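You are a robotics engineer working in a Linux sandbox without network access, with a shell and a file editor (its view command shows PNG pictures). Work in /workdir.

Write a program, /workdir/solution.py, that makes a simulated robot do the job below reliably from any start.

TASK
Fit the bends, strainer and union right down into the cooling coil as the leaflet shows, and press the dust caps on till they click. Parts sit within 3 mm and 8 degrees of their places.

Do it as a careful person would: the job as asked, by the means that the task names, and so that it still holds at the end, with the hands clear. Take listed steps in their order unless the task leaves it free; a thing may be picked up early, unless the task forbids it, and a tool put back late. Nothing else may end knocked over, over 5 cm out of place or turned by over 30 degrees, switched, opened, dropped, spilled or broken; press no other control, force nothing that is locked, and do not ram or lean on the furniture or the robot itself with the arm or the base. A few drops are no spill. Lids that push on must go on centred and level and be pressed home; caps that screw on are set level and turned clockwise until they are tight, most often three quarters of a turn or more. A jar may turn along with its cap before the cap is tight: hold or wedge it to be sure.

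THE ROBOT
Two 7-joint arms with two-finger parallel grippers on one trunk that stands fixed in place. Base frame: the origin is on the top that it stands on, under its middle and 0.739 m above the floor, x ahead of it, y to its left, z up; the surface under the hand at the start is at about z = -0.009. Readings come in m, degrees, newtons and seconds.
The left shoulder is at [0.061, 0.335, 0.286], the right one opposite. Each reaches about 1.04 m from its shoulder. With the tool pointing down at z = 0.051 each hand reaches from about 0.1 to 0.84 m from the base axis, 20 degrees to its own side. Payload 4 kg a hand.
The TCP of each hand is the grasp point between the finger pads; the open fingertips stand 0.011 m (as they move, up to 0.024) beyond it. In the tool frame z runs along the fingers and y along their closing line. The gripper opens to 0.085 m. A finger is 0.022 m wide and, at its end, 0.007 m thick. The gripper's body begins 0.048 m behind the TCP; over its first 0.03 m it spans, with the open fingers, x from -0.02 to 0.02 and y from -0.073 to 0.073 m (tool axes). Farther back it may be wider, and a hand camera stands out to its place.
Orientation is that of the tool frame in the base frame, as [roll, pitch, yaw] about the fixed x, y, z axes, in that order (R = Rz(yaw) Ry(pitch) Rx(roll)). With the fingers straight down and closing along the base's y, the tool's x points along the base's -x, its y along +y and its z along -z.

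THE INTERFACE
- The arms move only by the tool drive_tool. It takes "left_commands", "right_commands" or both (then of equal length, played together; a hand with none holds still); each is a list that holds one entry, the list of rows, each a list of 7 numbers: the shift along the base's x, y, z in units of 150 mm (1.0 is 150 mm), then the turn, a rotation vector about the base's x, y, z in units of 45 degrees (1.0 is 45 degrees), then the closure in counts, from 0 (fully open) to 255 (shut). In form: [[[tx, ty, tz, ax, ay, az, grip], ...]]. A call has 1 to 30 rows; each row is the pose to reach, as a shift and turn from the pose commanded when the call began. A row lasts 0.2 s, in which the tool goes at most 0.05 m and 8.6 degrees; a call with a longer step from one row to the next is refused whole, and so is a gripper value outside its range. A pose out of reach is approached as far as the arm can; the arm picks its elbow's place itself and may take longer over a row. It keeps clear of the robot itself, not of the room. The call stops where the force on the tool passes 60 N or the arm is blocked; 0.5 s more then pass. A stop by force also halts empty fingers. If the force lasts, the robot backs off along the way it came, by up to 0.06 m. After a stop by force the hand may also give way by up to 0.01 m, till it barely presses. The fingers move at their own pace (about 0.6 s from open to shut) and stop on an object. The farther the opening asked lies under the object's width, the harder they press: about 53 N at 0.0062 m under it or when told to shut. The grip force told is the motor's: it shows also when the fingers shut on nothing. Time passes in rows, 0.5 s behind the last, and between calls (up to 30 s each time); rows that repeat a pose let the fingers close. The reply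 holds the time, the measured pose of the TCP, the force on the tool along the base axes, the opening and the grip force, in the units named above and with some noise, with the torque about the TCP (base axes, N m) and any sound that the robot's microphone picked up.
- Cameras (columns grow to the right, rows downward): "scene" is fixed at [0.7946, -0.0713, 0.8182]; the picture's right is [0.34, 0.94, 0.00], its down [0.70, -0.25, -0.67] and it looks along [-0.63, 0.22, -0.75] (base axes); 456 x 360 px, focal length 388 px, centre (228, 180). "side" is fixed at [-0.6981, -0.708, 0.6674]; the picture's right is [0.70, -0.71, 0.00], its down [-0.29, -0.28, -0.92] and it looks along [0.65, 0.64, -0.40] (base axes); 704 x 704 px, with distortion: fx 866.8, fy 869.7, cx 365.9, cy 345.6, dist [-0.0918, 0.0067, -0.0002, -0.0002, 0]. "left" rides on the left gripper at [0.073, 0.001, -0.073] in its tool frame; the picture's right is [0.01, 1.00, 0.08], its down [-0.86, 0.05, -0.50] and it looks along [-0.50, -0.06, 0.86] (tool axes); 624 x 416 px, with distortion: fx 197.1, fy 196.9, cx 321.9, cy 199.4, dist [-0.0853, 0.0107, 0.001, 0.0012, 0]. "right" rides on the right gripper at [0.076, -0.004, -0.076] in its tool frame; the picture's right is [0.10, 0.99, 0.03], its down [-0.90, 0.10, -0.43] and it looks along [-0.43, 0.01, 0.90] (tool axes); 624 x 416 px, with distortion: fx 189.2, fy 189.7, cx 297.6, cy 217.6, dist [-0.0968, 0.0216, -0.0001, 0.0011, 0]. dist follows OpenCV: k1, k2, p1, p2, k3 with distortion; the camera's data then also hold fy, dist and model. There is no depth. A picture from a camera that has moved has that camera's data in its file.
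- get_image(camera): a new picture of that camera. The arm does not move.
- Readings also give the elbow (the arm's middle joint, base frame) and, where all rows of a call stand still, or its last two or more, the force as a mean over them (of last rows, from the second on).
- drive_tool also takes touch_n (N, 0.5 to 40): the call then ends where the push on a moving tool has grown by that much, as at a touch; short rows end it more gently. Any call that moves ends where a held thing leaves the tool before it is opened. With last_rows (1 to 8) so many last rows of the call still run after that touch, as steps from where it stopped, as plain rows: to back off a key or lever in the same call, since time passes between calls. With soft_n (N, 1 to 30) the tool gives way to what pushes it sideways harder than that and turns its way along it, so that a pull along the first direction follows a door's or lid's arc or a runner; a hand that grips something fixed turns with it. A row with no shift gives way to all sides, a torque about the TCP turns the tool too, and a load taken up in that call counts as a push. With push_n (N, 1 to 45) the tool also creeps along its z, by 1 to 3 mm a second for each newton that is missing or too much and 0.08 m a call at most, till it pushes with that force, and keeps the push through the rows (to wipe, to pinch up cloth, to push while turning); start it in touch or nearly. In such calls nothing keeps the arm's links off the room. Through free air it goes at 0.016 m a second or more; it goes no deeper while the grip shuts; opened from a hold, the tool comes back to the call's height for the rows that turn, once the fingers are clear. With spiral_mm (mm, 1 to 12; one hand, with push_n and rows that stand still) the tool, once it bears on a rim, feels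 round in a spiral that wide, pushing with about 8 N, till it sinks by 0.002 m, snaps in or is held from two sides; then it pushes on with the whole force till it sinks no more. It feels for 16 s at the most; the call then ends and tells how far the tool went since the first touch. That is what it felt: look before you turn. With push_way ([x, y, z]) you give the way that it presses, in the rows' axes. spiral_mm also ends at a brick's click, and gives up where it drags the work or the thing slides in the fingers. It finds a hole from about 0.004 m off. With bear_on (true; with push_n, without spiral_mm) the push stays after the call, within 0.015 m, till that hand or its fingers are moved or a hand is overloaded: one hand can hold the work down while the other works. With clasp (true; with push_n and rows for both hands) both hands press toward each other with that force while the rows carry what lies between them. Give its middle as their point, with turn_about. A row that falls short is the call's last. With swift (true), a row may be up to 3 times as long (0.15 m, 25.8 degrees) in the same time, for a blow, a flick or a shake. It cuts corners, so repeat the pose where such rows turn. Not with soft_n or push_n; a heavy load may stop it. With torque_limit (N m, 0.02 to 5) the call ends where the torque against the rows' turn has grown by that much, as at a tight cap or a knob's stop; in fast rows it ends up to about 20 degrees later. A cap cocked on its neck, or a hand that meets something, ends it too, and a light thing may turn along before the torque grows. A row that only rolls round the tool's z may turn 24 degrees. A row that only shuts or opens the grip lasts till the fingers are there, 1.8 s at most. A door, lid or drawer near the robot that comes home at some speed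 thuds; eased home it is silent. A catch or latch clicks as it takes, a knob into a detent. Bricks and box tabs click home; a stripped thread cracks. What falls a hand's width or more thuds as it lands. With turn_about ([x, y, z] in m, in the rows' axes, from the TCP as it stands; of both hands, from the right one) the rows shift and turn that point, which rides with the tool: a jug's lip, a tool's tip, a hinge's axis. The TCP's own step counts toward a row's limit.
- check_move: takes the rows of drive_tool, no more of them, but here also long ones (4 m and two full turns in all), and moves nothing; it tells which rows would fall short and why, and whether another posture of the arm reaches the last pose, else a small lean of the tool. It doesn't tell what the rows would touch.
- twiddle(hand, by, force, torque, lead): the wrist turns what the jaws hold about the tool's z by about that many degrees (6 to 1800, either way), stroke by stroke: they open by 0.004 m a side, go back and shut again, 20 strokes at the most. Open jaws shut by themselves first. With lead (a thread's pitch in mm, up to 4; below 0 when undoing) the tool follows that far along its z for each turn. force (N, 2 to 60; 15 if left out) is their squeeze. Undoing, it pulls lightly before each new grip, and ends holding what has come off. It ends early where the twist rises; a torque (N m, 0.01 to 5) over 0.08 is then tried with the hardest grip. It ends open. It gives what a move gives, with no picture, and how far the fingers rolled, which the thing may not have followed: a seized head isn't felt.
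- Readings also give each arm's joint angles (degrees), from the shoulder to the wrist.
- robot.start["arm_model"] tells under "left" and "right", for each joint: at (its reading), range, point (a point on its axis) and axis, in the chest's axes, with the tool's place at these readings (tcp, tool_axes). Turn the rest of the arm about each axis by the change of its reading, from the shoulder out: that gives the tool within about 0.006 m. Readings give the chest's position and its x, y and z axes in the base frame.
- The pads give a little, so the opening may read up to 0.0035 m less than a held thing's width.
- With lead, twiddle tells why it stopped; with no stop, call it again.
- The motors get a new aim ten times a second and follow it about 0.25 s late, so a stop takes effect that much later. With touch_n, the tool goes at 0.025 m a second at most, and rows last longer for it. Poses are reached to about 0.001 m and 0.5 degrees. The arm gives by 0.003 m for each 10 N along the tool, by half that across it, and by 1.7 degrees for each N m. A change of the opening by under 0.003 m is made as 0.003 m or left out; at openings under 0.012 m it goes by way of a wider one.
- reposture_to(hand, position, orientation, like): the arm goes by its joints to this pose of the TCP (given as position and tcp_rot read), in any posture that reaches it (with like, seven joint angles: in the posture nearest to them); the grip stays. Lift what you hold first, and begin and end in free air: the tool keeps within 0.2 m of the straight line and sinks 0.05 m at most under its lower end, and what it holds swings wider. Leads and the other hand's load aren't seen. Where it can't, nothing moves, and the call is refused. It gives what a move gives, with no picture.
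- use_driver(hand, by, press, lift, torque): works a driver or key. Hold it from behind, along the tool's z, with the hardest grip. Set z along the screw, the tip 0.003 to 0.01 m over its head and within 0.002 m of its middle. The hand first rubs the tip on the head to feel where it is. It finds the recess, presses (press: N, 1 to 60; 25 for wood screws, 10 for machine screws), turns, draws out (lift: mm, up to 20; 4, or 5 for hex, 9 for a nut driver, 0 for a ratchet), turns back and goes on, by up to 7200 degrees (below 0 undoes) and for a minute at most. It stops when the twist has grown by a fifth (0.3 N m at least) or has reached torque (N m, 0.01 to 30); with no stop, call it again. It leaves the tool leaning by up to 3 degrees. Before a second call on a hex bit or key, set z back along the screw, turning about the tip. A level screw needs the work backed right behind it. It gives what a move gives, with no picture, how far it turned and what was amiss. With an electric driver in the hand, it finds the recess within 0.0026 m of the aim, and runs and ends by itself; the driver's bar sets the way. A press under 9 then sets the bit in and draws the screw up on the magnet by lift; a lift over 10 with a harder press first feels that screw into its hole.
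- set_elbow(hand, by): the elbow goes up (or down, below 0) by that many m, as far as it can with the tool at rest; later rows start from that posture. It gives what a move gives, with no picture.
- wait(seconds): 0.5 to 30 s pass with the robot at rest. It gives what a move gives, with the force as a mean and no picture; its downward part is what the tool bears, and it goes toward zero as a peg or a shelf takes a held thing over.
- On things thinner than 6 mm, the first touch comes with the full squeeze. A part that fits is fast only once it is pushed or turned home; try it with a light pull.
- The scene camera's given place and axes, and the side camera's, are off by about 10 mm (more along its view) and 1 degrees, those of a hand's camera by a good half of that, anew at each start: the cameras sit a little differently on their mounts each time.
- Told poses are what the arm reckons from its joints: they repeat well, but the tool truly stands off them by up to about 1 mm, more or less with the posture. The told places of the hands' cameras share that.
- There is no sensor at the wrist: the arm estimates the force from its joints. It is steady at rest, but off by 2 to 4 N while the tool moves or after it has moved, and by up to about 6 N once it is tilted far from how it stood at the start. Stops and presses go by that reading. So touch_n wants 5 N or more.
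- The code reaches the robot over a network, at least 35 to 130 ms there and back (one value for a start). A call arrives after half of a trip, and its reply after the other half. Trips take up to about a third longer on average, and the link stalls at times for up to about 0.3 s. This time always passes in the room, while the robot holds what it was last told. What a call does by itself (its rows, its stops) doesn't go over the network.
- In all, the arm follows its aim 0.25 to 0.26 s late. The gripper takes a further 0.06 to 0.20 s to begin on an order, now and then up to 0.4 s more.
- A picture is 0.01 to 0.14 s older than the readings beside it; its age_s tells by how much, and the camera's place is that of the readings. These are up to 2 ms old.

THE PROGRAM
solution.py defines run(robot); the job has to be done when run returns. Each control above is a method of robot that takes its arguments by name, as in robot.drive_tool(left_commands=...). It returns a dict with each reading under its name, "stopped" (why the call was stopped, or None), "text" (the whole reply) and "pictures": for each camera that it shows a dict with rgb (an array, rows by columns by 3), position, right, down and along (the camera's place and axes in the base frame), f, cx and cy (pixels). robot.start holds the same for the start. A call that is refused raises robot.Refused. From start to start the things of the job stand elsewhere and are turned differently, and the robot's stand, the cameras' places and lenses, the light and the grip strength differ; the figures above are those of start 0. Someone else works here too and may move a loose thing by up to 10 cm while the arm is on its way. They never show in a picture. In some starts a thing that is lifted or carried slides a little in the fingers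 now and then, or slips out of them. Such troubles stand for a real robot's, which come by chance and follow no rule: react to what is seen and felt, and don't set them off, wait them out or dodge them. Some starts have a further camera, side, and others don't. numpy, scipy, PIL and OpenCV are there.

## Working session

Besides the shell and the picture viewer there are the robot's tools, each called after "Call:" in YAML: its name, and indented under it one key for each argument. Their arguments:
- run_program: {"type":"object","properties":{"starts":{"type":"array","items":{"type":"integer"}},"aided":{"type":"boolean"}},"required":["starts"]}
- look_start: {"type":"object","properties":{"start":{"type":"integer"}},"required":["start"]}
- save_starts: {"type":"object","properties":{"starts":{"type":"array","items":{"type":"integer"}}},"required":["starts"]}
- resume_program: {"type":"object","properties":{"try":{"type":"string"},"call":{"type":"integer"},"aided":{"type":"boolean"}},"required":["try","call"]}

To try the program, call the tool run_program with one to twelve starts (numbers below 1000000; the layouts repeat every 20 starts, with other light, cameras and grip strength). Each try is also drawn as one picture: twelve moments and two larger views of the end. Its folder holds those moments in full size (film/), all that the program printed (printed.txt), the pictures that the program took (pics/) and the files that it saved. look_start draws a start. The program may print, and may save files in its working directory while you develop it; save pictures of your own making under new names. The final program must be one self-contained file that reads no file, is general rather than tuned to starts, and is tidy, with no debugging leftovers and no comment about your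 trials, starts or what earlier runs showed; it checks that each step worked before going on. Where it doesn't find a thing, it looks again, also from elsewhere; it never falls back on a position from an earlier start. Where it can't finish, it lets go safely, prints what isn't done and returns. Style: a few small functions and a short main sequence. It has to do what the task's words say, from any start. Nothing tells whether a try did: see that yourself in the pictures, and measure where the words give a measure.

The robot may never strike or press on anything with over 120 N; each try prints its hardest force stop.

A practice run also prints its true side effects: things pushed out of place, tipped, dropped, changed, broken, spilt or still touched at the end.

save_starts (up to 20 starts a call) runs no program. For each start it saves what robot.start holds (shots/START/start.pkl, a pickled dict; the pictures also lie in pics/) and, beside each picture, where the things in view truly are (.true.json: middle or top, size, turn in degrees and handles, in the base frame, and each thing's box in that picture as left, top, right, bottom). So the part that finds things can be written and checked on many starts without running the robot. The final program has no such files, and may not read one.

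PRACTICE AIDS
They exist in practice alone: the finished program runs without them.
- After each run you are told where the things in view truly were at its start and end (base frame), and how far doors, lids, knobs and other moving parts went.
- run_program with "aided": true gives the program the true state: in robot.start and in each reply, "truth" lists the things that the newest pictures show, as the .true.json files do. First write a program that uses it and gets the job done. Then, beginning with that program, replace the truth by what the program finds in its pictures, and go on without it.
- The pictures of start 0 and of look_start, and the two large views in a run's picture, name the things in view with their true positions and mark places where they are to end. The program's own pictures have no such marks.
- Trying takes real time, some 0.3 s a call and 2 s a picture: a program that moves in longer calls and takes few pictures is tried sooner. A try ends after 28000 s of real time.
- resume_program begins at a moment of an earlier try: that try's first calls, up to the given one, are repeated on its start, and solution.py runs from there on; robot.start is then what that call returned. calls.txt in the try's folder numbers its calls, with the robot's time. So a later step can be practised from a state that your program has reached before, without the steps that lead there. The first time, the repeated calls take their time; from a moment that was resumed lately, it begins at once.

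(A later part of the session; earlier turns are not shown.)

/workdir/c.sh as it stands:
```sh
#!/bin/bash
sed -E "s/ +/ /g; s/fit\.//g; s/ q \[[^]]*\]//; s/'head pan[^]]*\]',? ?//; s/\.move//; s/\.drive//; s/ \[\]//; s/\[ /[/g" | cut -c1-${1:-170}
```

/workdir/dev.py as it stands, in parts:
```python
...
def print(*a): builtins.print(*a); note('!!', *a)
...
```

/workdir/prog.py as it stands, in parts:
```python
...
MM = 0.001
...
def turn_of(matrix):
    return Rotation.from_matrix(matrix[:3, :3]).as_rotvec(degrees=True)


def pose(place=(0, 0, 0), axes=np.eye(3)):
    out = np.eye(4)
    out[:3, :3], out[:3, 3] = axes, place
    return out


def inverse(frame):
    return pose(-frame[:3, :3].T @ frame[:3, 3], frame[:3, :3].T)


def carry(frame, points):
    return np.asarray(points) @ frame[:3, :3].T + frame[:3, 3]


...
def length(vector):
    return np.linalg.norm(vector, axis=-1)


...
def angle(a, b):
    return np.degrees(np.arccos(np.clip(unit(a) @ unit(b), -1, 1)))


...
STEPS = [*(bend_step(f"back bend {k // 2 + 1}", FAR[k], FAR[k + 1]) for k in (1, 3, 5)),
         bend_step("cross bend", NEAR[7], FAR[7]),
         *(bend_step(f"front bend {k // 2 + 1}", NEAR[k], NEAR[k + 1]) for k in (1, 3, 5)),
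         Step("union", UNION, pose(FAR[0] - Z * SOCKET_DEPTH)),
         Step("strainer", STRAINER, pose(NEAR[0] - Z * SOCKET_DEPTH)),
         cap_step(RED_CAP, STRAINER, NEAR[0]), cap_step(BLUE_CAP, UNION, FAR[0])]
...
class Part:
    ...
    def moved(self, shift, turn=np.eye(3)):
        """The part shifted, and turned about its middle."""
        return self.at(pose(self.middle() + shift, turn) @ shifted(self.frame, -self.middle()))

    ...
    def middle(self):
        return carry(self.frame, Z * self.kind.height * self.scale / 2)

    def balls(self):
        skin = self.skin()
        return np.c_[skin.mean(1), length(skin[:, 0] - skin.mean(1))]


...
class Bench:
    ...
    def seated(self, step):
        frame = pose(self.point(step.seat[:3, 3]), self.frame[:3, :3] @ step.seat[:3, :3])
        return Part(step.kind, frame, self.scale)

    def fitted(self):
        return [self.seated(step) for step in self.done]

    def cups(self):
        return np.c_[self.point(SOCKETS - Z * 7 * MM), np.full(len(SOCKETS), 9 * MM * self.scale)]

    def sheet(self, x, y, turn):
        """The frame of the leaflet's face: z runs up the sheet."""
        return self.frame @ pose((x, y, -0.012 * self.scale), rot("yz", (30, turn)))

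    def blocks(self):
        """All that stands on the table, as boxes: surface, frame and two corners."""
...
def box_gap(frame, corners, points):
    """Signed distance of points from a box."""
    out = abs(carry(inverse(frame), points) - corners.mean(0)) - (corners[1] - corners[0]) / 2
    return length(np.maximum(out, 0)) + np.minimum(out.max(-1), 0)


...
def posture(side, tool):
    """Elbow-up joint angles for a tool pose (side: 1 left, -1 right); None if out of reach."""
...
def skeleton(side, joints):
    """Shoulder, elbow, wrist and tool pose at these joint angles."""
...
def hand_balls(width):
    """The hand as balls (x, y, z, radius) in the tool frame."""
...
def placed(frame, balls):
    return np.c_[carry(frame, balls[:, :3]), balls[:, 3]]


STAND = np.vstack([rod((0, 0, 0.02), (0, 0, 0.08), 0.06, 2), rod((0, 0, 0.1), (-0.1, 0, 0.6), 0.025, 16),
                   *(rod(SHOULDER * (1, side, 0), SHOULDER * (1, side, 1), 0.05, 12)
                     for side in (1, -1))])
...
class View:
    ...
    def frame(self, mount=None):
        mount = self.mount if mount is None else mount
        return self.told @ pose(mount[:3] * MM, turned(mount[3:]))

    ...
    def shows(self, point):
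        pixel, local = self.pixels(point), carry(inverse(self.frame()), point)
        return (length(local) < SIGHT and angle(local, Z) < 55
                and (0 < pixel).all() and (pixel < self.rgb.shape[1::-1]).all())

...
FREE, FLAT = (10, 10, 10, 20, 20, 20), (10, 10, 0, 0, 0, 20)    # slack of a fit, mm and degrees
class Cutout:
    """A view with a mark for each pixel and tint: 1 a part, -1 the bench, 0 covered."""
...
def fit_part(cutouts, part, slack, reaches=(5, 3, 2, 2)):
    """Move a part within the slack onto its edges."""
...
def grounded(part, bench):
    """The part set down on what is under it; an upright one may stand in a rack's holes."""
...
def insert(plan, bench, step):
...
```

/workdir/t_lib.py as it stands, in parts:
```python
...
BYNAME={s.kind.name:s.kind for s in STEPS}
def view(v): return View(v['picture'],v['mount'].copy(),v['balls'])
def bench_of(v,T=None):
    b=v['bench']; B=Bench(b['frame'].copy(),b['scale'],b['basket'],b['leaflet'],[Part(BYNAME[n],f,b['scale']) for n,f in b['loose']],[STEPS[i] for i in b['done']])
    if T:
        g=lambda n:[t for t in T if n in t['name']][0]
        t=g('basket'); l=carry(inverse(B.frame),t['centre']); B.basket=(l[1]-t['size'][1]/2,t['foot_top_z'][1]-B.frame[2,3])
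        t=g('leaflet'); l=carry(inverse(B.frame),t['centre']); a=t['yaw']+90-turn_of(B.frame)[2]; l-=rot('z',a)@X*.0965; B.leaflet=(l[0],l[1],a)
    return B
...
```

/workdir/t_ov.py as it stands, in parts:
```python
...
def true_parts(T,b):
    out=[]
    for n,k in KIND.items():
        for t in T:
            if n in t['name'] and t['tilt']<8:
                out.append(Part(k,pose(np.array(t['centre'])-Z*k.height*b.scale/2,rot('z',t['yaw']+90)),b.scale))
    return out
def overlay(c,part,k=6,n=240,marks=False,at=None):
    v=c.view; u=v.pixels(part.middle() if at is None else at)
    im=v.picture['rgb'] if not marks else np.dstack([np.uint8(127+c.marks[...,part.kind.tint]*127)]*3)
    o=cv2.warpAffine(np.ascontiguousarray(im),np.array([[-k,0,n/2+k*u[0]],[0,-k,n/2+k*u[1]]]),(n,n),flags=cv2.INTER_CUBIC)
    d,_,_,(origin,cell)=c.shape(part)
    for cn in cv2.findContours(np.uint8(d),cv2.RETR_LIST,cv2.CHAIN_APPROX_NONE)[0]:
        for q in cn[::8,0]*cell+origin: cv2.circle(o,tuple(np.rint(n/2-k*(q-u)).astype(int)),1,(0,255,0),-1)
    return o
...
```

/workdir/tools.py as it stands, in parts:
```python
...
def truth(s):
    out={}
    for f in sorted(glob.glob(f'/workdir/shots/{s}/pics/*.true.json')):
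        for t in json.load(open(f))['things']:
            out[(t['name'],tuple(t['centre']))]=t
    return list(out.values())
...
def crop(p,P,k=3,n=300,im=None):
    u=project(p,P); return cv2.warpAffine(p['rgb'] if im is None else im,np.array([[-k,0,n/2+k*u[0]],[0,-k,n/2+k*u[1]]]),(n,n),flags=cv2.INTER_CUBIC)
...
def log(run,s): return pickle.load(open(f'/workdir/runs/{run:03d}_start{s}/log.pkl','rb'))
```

```bash
cd /workdir && cat > t_show.py <<'E'
from t_ov import *
ims=[]
for a in sys.argv[1:]:
    r,s,i=map(int,a.split('/')); D=log(r,s); x=D['views'][i]; B=bench_of(x,D['truth']); v=view(x)
    if x['load']:
        p=B.seated(STEPS[8 if 'red' in x['load'][0] else 7]); L=Part(BYNAME[x['load'][0]],x['tool']@x['load'][1],B.scale); c=Cutout(v,B,[L]+[q for q in B.fitted() if q.kind is not p.kind]); q=fit_part([c],p,(2,2,0,0,0,0),(4,3,2))
    elif x['who'].endswith('pick'):
        tgt=(x['tool']@pose(Z*.065))[:3,3]; TP=true_parts(x['truth'],B); p=min(TP,key=lambda p:length(p.middle()-tgt)); c=Cutout(v,B,[q for q in TP if q is not p]); q=fit_part([c],grounded(p,B).moved(np.array([1,1,0])*MM),FLAT)
    else:
        tgt=(x['tool']@pose(Z*.075))[:3,3]; st=min([t for t in STEPS if t not in B.done and t.kind.name==D['views'][i-1]['load'][0]],key=lambda t:length(B.seated(t).middle()-tgt)); q=p=B.seated(st); c=Cutout(v,B,B.fitted())
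    print(a,x['hand'],((q.middle()-p.middle())/MM).round(1),[(t['name'][-6:],((t['centre']-p.middle())/MM).round(1)) for t in x['truth'] if length(t['centre']-p.middle())<.01])
    ims+=[overlay(c,q,2.2,240),overlay(c,q,2.2,240,True)]
sheet(ims,6,'v/a.png')
E
python3 t_show.py 9/12/52 8/8/78 9/19/51 8/8/23 8/8/28 9/16/41 9/16/56 9/1/45 9/19/44
```

```text
9/12/52 left [0.4 1.5 0. ] [('rainer', array([-0.2, -1.1,  0.6]))]
8/8/78 left [-0.4 -0.3  0. ] [(' union', array([ 1. , -1.1,  0. ]))]
9/19/51 left [2.5 1.9 0. ] [(' union', array([ 0.6, -0.5,  0.3]))]
8/8/23 left [-0.7  6.5 -1.1] [('n bend', array([0., 0., 0.]))]
8/8/28 left [0. 0. 0.] [('n bend', array([-0.4, -0.3,  0.2]))]
9/16/41 left [0. 0. 0.] [('n bend', array([ 0.6, -0.1, -0.3]))]
9/16/56 left [0. 0. 0.] [('st cap', array([ 0.3, -0.8,  0.2]))]
9/1/45 right [-2.  -1.2 -1. ] [('rainer', array([0., 0., 0.]))]
9/19/44 left [ 0.8 -0.2 -0.5] [('rainer', array([0., 0., 0.]))]
```

View /workdir/v/a.png

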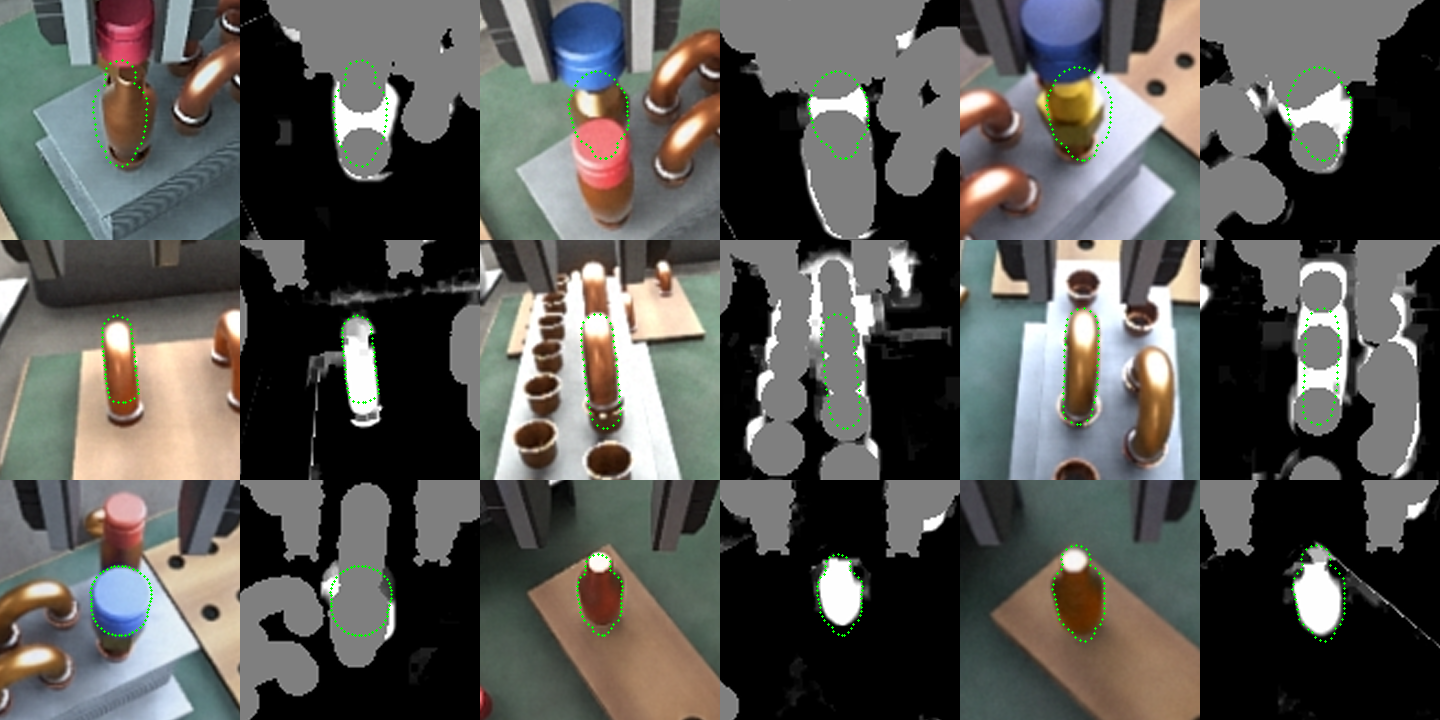

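```bash
cd /workdir && cat runs/0{07,08,09,10}_*/out.txt runs/0{07,10}_*/printed.txt 2>/dev/null | grep -oE "\['.*'\]|\[\".*\]" | sed -E "s/-?[0-9]+(\.[0-9]+)?/N/g" | sort | uniq -c | sort -rn | cut -c1-330 | head -24; grep -h "stopped\|touch" runs/009_start14/out.txt | ./c.sh 260 | sed -n '1p;$p'; grep -n -B12 -A3 "met something" runs/009_start14/out.txt | ./c.sh 200 | head -24
```

```text
    517 ['head pan, tilt: [N, N]']
     19 ['heard: snap']
     15 ["stopped in row N (right hand): the force on the tool changed by as much as was asked; the commanded pose now lies on the row's line, as far along as the tool got"]
     15 ["stopped in row N (left hand): the force on the tool changed by as much as was asked; the commanded pose now lies on the row's line, as far along as the tool got"]
      6 ['N,N,N', 'N,N,N', 'N,N,N', 'N,N,N', 'N,N,N', 'N,N,N', 'N,N,N', 'N,N,N']
      2 ['head pan, tilt: [N, N]', 'heard: snap']
      1 ['time: N', 'left hand out of reach, approached as far as the arm can: row N (row N: joint N at its end (N is at the shoulder); short by N m and N degrees)', "left joints allow a turn about the tool's z of: [N, N]", 'chest position: [N, N, N]', 'chest axes: [[N, N, N], [N, N, N], [N, N, N]]', 'head pan, tilt: [N, N]']
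      1 ['heard: thud', 'stopped in row N (right hand): the held thing left the tool; the commanded pose is now the measured one']
      1 ['heard: thud', 'stopped in row N (left hand): the held thing left the tool; the commanded pose is now the measured one']
      1 ['head pan, tilt: [N, N]', 'heard: thud', 'stopped in row N (left hand): the held thing left the tool; the commanded pose is now the measured one']
      1 ['N,N,N', 'N,N,N', 'N,N,N', 'N,N,N', 'N,N,N']
      1 ['N,N,N', 'N,N,N', 'N,N,N', 'N,N,N', 'N,N,N', 'N,N,N']
 #14 23.7 r calibrate.touch_rim.set_fingers [255.8 20.1 259.8] f [-0.1 -1.7 0.1] w 0.0 
 #423 754.9 l insert.press [247.5 169.2 167.8] f [1. 2. 0.8] w 0.0216 ["stopped in row 7 (left hand): the force on the tool changed by as much as was asked; the commanded pose now lies on the row's line, as far along as the tool got"]
202- #194 340.8 r insert.let_go [222. 111.4 182. ] f [1.1 -0.9 -0.6] w 0.0179 
203- #195 picture 40 insert
204-PLAN front bend 3 right final cost 8.7 lean 30 30 [0.172 0.344 0.0289] w 0.0121 0.3s
205- #196 342.8 r pick.set_fingers [221.9 111.4 182. ] f [1.1 -0.9 -0.7] w 0.026 
206- #197 344.0 r pick.travel [246.5 94.8 225.7] f [-0.4 2.1 -2.2] w 0.026 
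207- #198 348.4 r pick.travel.swing [185.6 281.2 224.8] f [-3. -2.7 1.5] w 0.026 
208- #199 349.9 r pick.travel [171.8 308.9 102.5] f [0.2 -3. 1.1] w 0.026 
209- #200 picture 41 pick
210- #201 351.2 r pick.settle [172.5 321.8 81.6] f [0.2 -0.9 1.3] w 0.026 
211- #202 352.2 r pick.settle [172.5 321.7 81.9] f [0.3 -0.9 1.3] w 0.026 
212- #203 353.2 r pick.settle [171.9 321. 80.3] f [-0.3 -0.6 2.1] w 0.026 
213- #204 354.4 r pick [172.3 325.3 74.2] f [-0.5 -3.5 2.7] w 0.026 
214:!! front bend 3: the fingers met something beside the bend
215- #205 356.0 r recover.let_go.set_fingers [172.3 325.3 74.2] f [-0.6 -3.5 2.7] w 0.0329 
216- #206 357.4 r recover.let_go [173.3 299.8 117.8] f [-2.6 -4.7 0.8] w 0.0329 
217- #207 359.4 r survey.view_half.look_round.set_fingers [173.4 299.9 117.5] f [-2.5 -4.7 0.9] w 0.0851 
```

```bash
cd /workdir && grep -B14 -A1 "did not get through" runs/009_start3/out.txt | ./c.sh 150 | head -20; sed -n 1,60p exp_track.py
```

```text
 #249 436.2 r insert.press [273.7 197.4 169.5] f [-0.6 0.2 6.2] w 0.0151 
 #250 437.2 r insert.press [273.4 196.9 169.3] f [-1. -0.6 7.9] w 0.0151 
 #251 438.2 r insert.press [273.6 197.3 169.2] f [-0.4 -1. 12.9] w 0.0151 
 #252 439.1 r insert.press [273.5 197.5 169.1] f [-0.4 -1.3 15.6] w 0.0151 
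 #253 440.1 r insert.press [273.7 197.5 169. ] f [-0.2 -1.7 19.7] w 0.0151 
 #254 441.1 r insert.press [273.9 197.6 168.9] f [-0.8 -0.7 22.8] w 0.0151 
 #255 442.1 r insert.press [273.6 198.1 168.8] f [-0.6 -1.2 26.6] w 0.0151 
 #256 443.2 r insert.press [273.9 198.6 168.6] f [-0.8 -0.8 28.8] w 0.0151 
 #257 444.2 r insert.press [273.9 197.7 168.6] f [0.9 -0.3 30.8] w 0.0151 
 #258 445.2 r insert.press [273.4 196.8 167.9] f [0.3 -1.2 34.3] w 0.0151 ['heard: snap']
 #259 446.2 r insert.press [273.3 196.9 167.9] f [0.1 -2. 37.1] w 0.0151 
 #260 447.1 r insert.press [272.9 195.1 168. ] f [1.1 0.9 19.1] w 0.0151 
 #261 449.2 r insert.let_go.set_fingers [272.7 195. 168.3] f [0.4 0.5 0.3] w 0.0216 
 #262 450.6 r insert.let_go [272. 191.4 205.3] f [-0.3 0.3 0.4] w 0.0216 
!! red cap on the strainer: the right arm did not get through (None)
 #263 452.1 r recover.let_go.set_fingers [272. 191.4 205.3] f [-0.3 0.3 0.4] w 0.0283 
def run(robot):
    np.set_printoptions(precision=1, suppress=True, linewidth=220)
    F=open('out.txt','w')
    arms = right, left = Arm(robot, "right"), Arm(robot, "left")
    right.other, left.other = left, right
    right.park(); a=left
    aim=pose((.28,.12,.25),rot('z',100)@DOWN); a.swing(aim)
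    def go(d,hold=1,step=.04,**kw):
        nonlocal aim
        path=line(aim,shifted(aim,np.array(d)*MM),step); path+=path[-1:]*hold
        o=robot.drive_tool(left_commands=[[[*((p[:3,3]-aim[:3,3])/.15).tolist(),0,0,0,0] for p in path]],**kw); a.read(o); aim=path[-1]
        return ','.join('%.1f'%x for x in (a.tool[:3,3]-aim[:3,3])/MM)
    print('swing',(a.tool[:3,3]-aim[:3,3])/MM,file=F)
    print('hold',[go([0,0,0]) for _ in range(5)],file=F)
    for hold in (0,1,4):
        print('big hold',hold,[go(d,hold) for d in ([30,0,0],[0,0,0],[0,30,0],[0,0,0],[0,0,-30],[0,0,0],[-30,-30,30],[0,0,0])],file=F)
    print('x.3',[go([.3,0,0]) for _ in range(8)],file=F)
    print('y-.3',[go([0,-.3,0]) for _ in range(8)],file=F)
    print('z-2',[go([0,0,-2]) for _ in range(8)],file=F)
    print('z14',[go([0,0,d],step=.002,**k) for _ in range(3) for d,k in ((-14,dict(touch_n=8)),(14,{}))],file=F)
    o=robot.drive_tool(left_commands=[[[0,0,.3*k,0,0,0,0] for k in range(1,16)]]); print([l for l in o['text'].split('\n') if not l.startswith(('left_','right_'))],o['stopped'],file=F)
```

```bash
cd /workdir && cat > /tmp/t.py <<'E'
import sys; sys.path.insert(0,'/workdir')
from t_ov import *
D=log(9,14); x=D['views'][41]; B=bench_of(x,D['truth']); T=x['tool'].copy(); print(T, B.frame[:3,3], turn_of(B.frame))
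cam=carry(inverse(T),x['picture']['position']); T[:3,3]=(.1723,.3253,.0742)
H=placed(T,np.vstack([hand_balls(.026),np.r_[cam,.025]])); print('cam',H[-1])
sh,el,wr,_=skeleton(-1,posture(-1,T)); print(el,wr,posture(-1,T))
for s,f,c in B.blocks(): g=box_gap(f,c,H[:,:3])-H[:,3]; print(s,round(g.min()*1000),g.argmin(),len(H))
for n,b in [('stand',STAND),('cups',B.cups())]+[(p.middle(),p.balls()) for p in B.fitted()+B.loose]:
    g=cdist(H[:,:3],b[:,:3])-H[:,3:]-b[:,3]
    if g.min()<.04: print(n,round(g.min()*1000),np.unravel_index(g.argmin(),g.shape))
sheet([x['picture']['rgb']],1,'v/a.png')
E
python3 /tmp/t.py; grep "#20[34] " runs/009_start14/out.txt | cut -c1-300; ls runs/009_start14 runs/009_start14/film; grep -n "^20[3-6]" runs/009_start14/calls.txt | cut -c1-300
```

```text
[[-0.0136  0.9999 -0.0026  0.1718]
 [ 0.8668  0.0131  0.4985  0.3089]
 [ 0.4985  0.0045 -0.8669  0.1025]
 [ 0.      0.      0.      1.    ]] [0.2347 0.0703 0.01  ] [0.     0.     0.8492]
cam [0.1669 0.3579 0.1832 0.025 ]
[ 0.1269 -0.0334  0.5766] [0.1731 0.1711 0.3424] [ 77.2801  46.266    0.      91.903  -27.441   14.1035  38.5852]
table 49 50 76
board 38 50 76
wood 38 50 76
wood 24 49 76
wood 336 68 76
steel 76 68 76
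steel 32 68 76
other 117 68 76
other 92 52 76
other 91 75 76
other 224 23 76
stand 4 (np.int64(64), np.int64(22))
[0.172  0.344  0.0289] 11 (np.int64(49), np.int64(7))
  #203 353.2 r fit.fit.pick.settle.move.drive [171.9 321.   80.3] f [-0.3 -0.6  2.1] w 0.026 q [ 74  46  -5  93 -15  13  28] 
  #204 354.4 r fit.fit.pick.move.drive [172.3 325.3  74.2] f [-0.5 -3.5  2.7] w 0.026 q [ 74  46  -5  92 -15  13  28] 
runs/009_start14:
calls.txt
film
film.png
log.pkl
out.txt
pics
printed.txt
solution.py

runs/009_start14/film:
00_0s.png
01_29s.png
02_71s.png
03_104s.png
04_141s.png
05_181s.png
06_250s.png
07_312s.png
08_391s.png
09_492s.png
10_679s.png
11_775s.png
203:203 353.2 s drive_tool
204:204 354.4 s drive_tool
205:205 356.0 s drive_tool
206:206 357.4 s drive_tool
```

```bash
cd /workdir && cat > /tmp/t.py <<'E'
import sys; sys.path.insert(0,'/workdir')
from t_ov import *
D=log(9,6); c=[t for t in D['truth'] if 'red dust' in t['name']][0]; print(c); ims=[]
V=sorted(D['views'],key=lambda v:length(np.array(v['picture']['position'])-c['centre'])+9*(not view(v).shows(np.array(c['centre']))))[:6]
for x in V:
    d=np.array(x['picture']['position'])-c['centre']; print(x['who'],round(length(d),3),round(angle(d,Z)),round(np.degrees(np.arctan2(d[1],d[0])))); ims.append(crop(x['picture'],c['centre'],7,220))
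sheet(ims,6,'v/a.png')
E
python3 /tmp/t.py; grep -l . shots/*/pics/*scene.true.json | wc -l; python3 - <<'E'
import sys; sys.path.insert(0,'/workdir')
from tools import *
import os
for s in sorted(map(int,os.listdir('/workdir/shots'))):
    r=[(t['name'][-12:],t['tilt']) for t in truth(s) if (t.get('tilt') or 0)>5 and 'leaf' not in t['name']]
    if r: print(s,r,end='; ')
E
```

```text
{'name': 'red dust cap', 'centre': [0.167, -0.132, 0.003], 'size': [0.015, 0.015, 0.015], 'yaw': -87.0, 'tilt': 90, 'foot_top_z': [-0.006, 0.013]}
fit.look_round.look_at 0.227 23 -139
fit.look_round.look_at 0.227 23 131
fit.look_round.look_at 0.228 23 -49
fit.look_round.look_at 0.228 24 41
fit.fit.pick 0.268 47 18
fit.fit.insert 0.276 32 46
30
1 [(' return bend', 91), (' return bend', 91)]; 3 [(' return bend', 22)]; 6 [(' return bend', 91), ('red dust cap', 90)]; 10 [('red dust cap', 90)]; 12 [(' return bend', 23)]; 16 [(' return bend', 90)]; 17 [(' return bend', 91)]; 19 [(' return bend', 22)]; 21 [(' return bend', 91)]; 26 [(' return bend', 91), ('red dust cap', 90)]; 30 [('red dust cap', 90)]; 36 [(' return bend', 98)]; 41 [(' return bend', 91), (' return bend', 91)]; 106 [('red dust cap', 89)]; 1001 [(' return bend', 91), (' return bend', 19)]; 5016 [(' return bend', 81)]; 
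```

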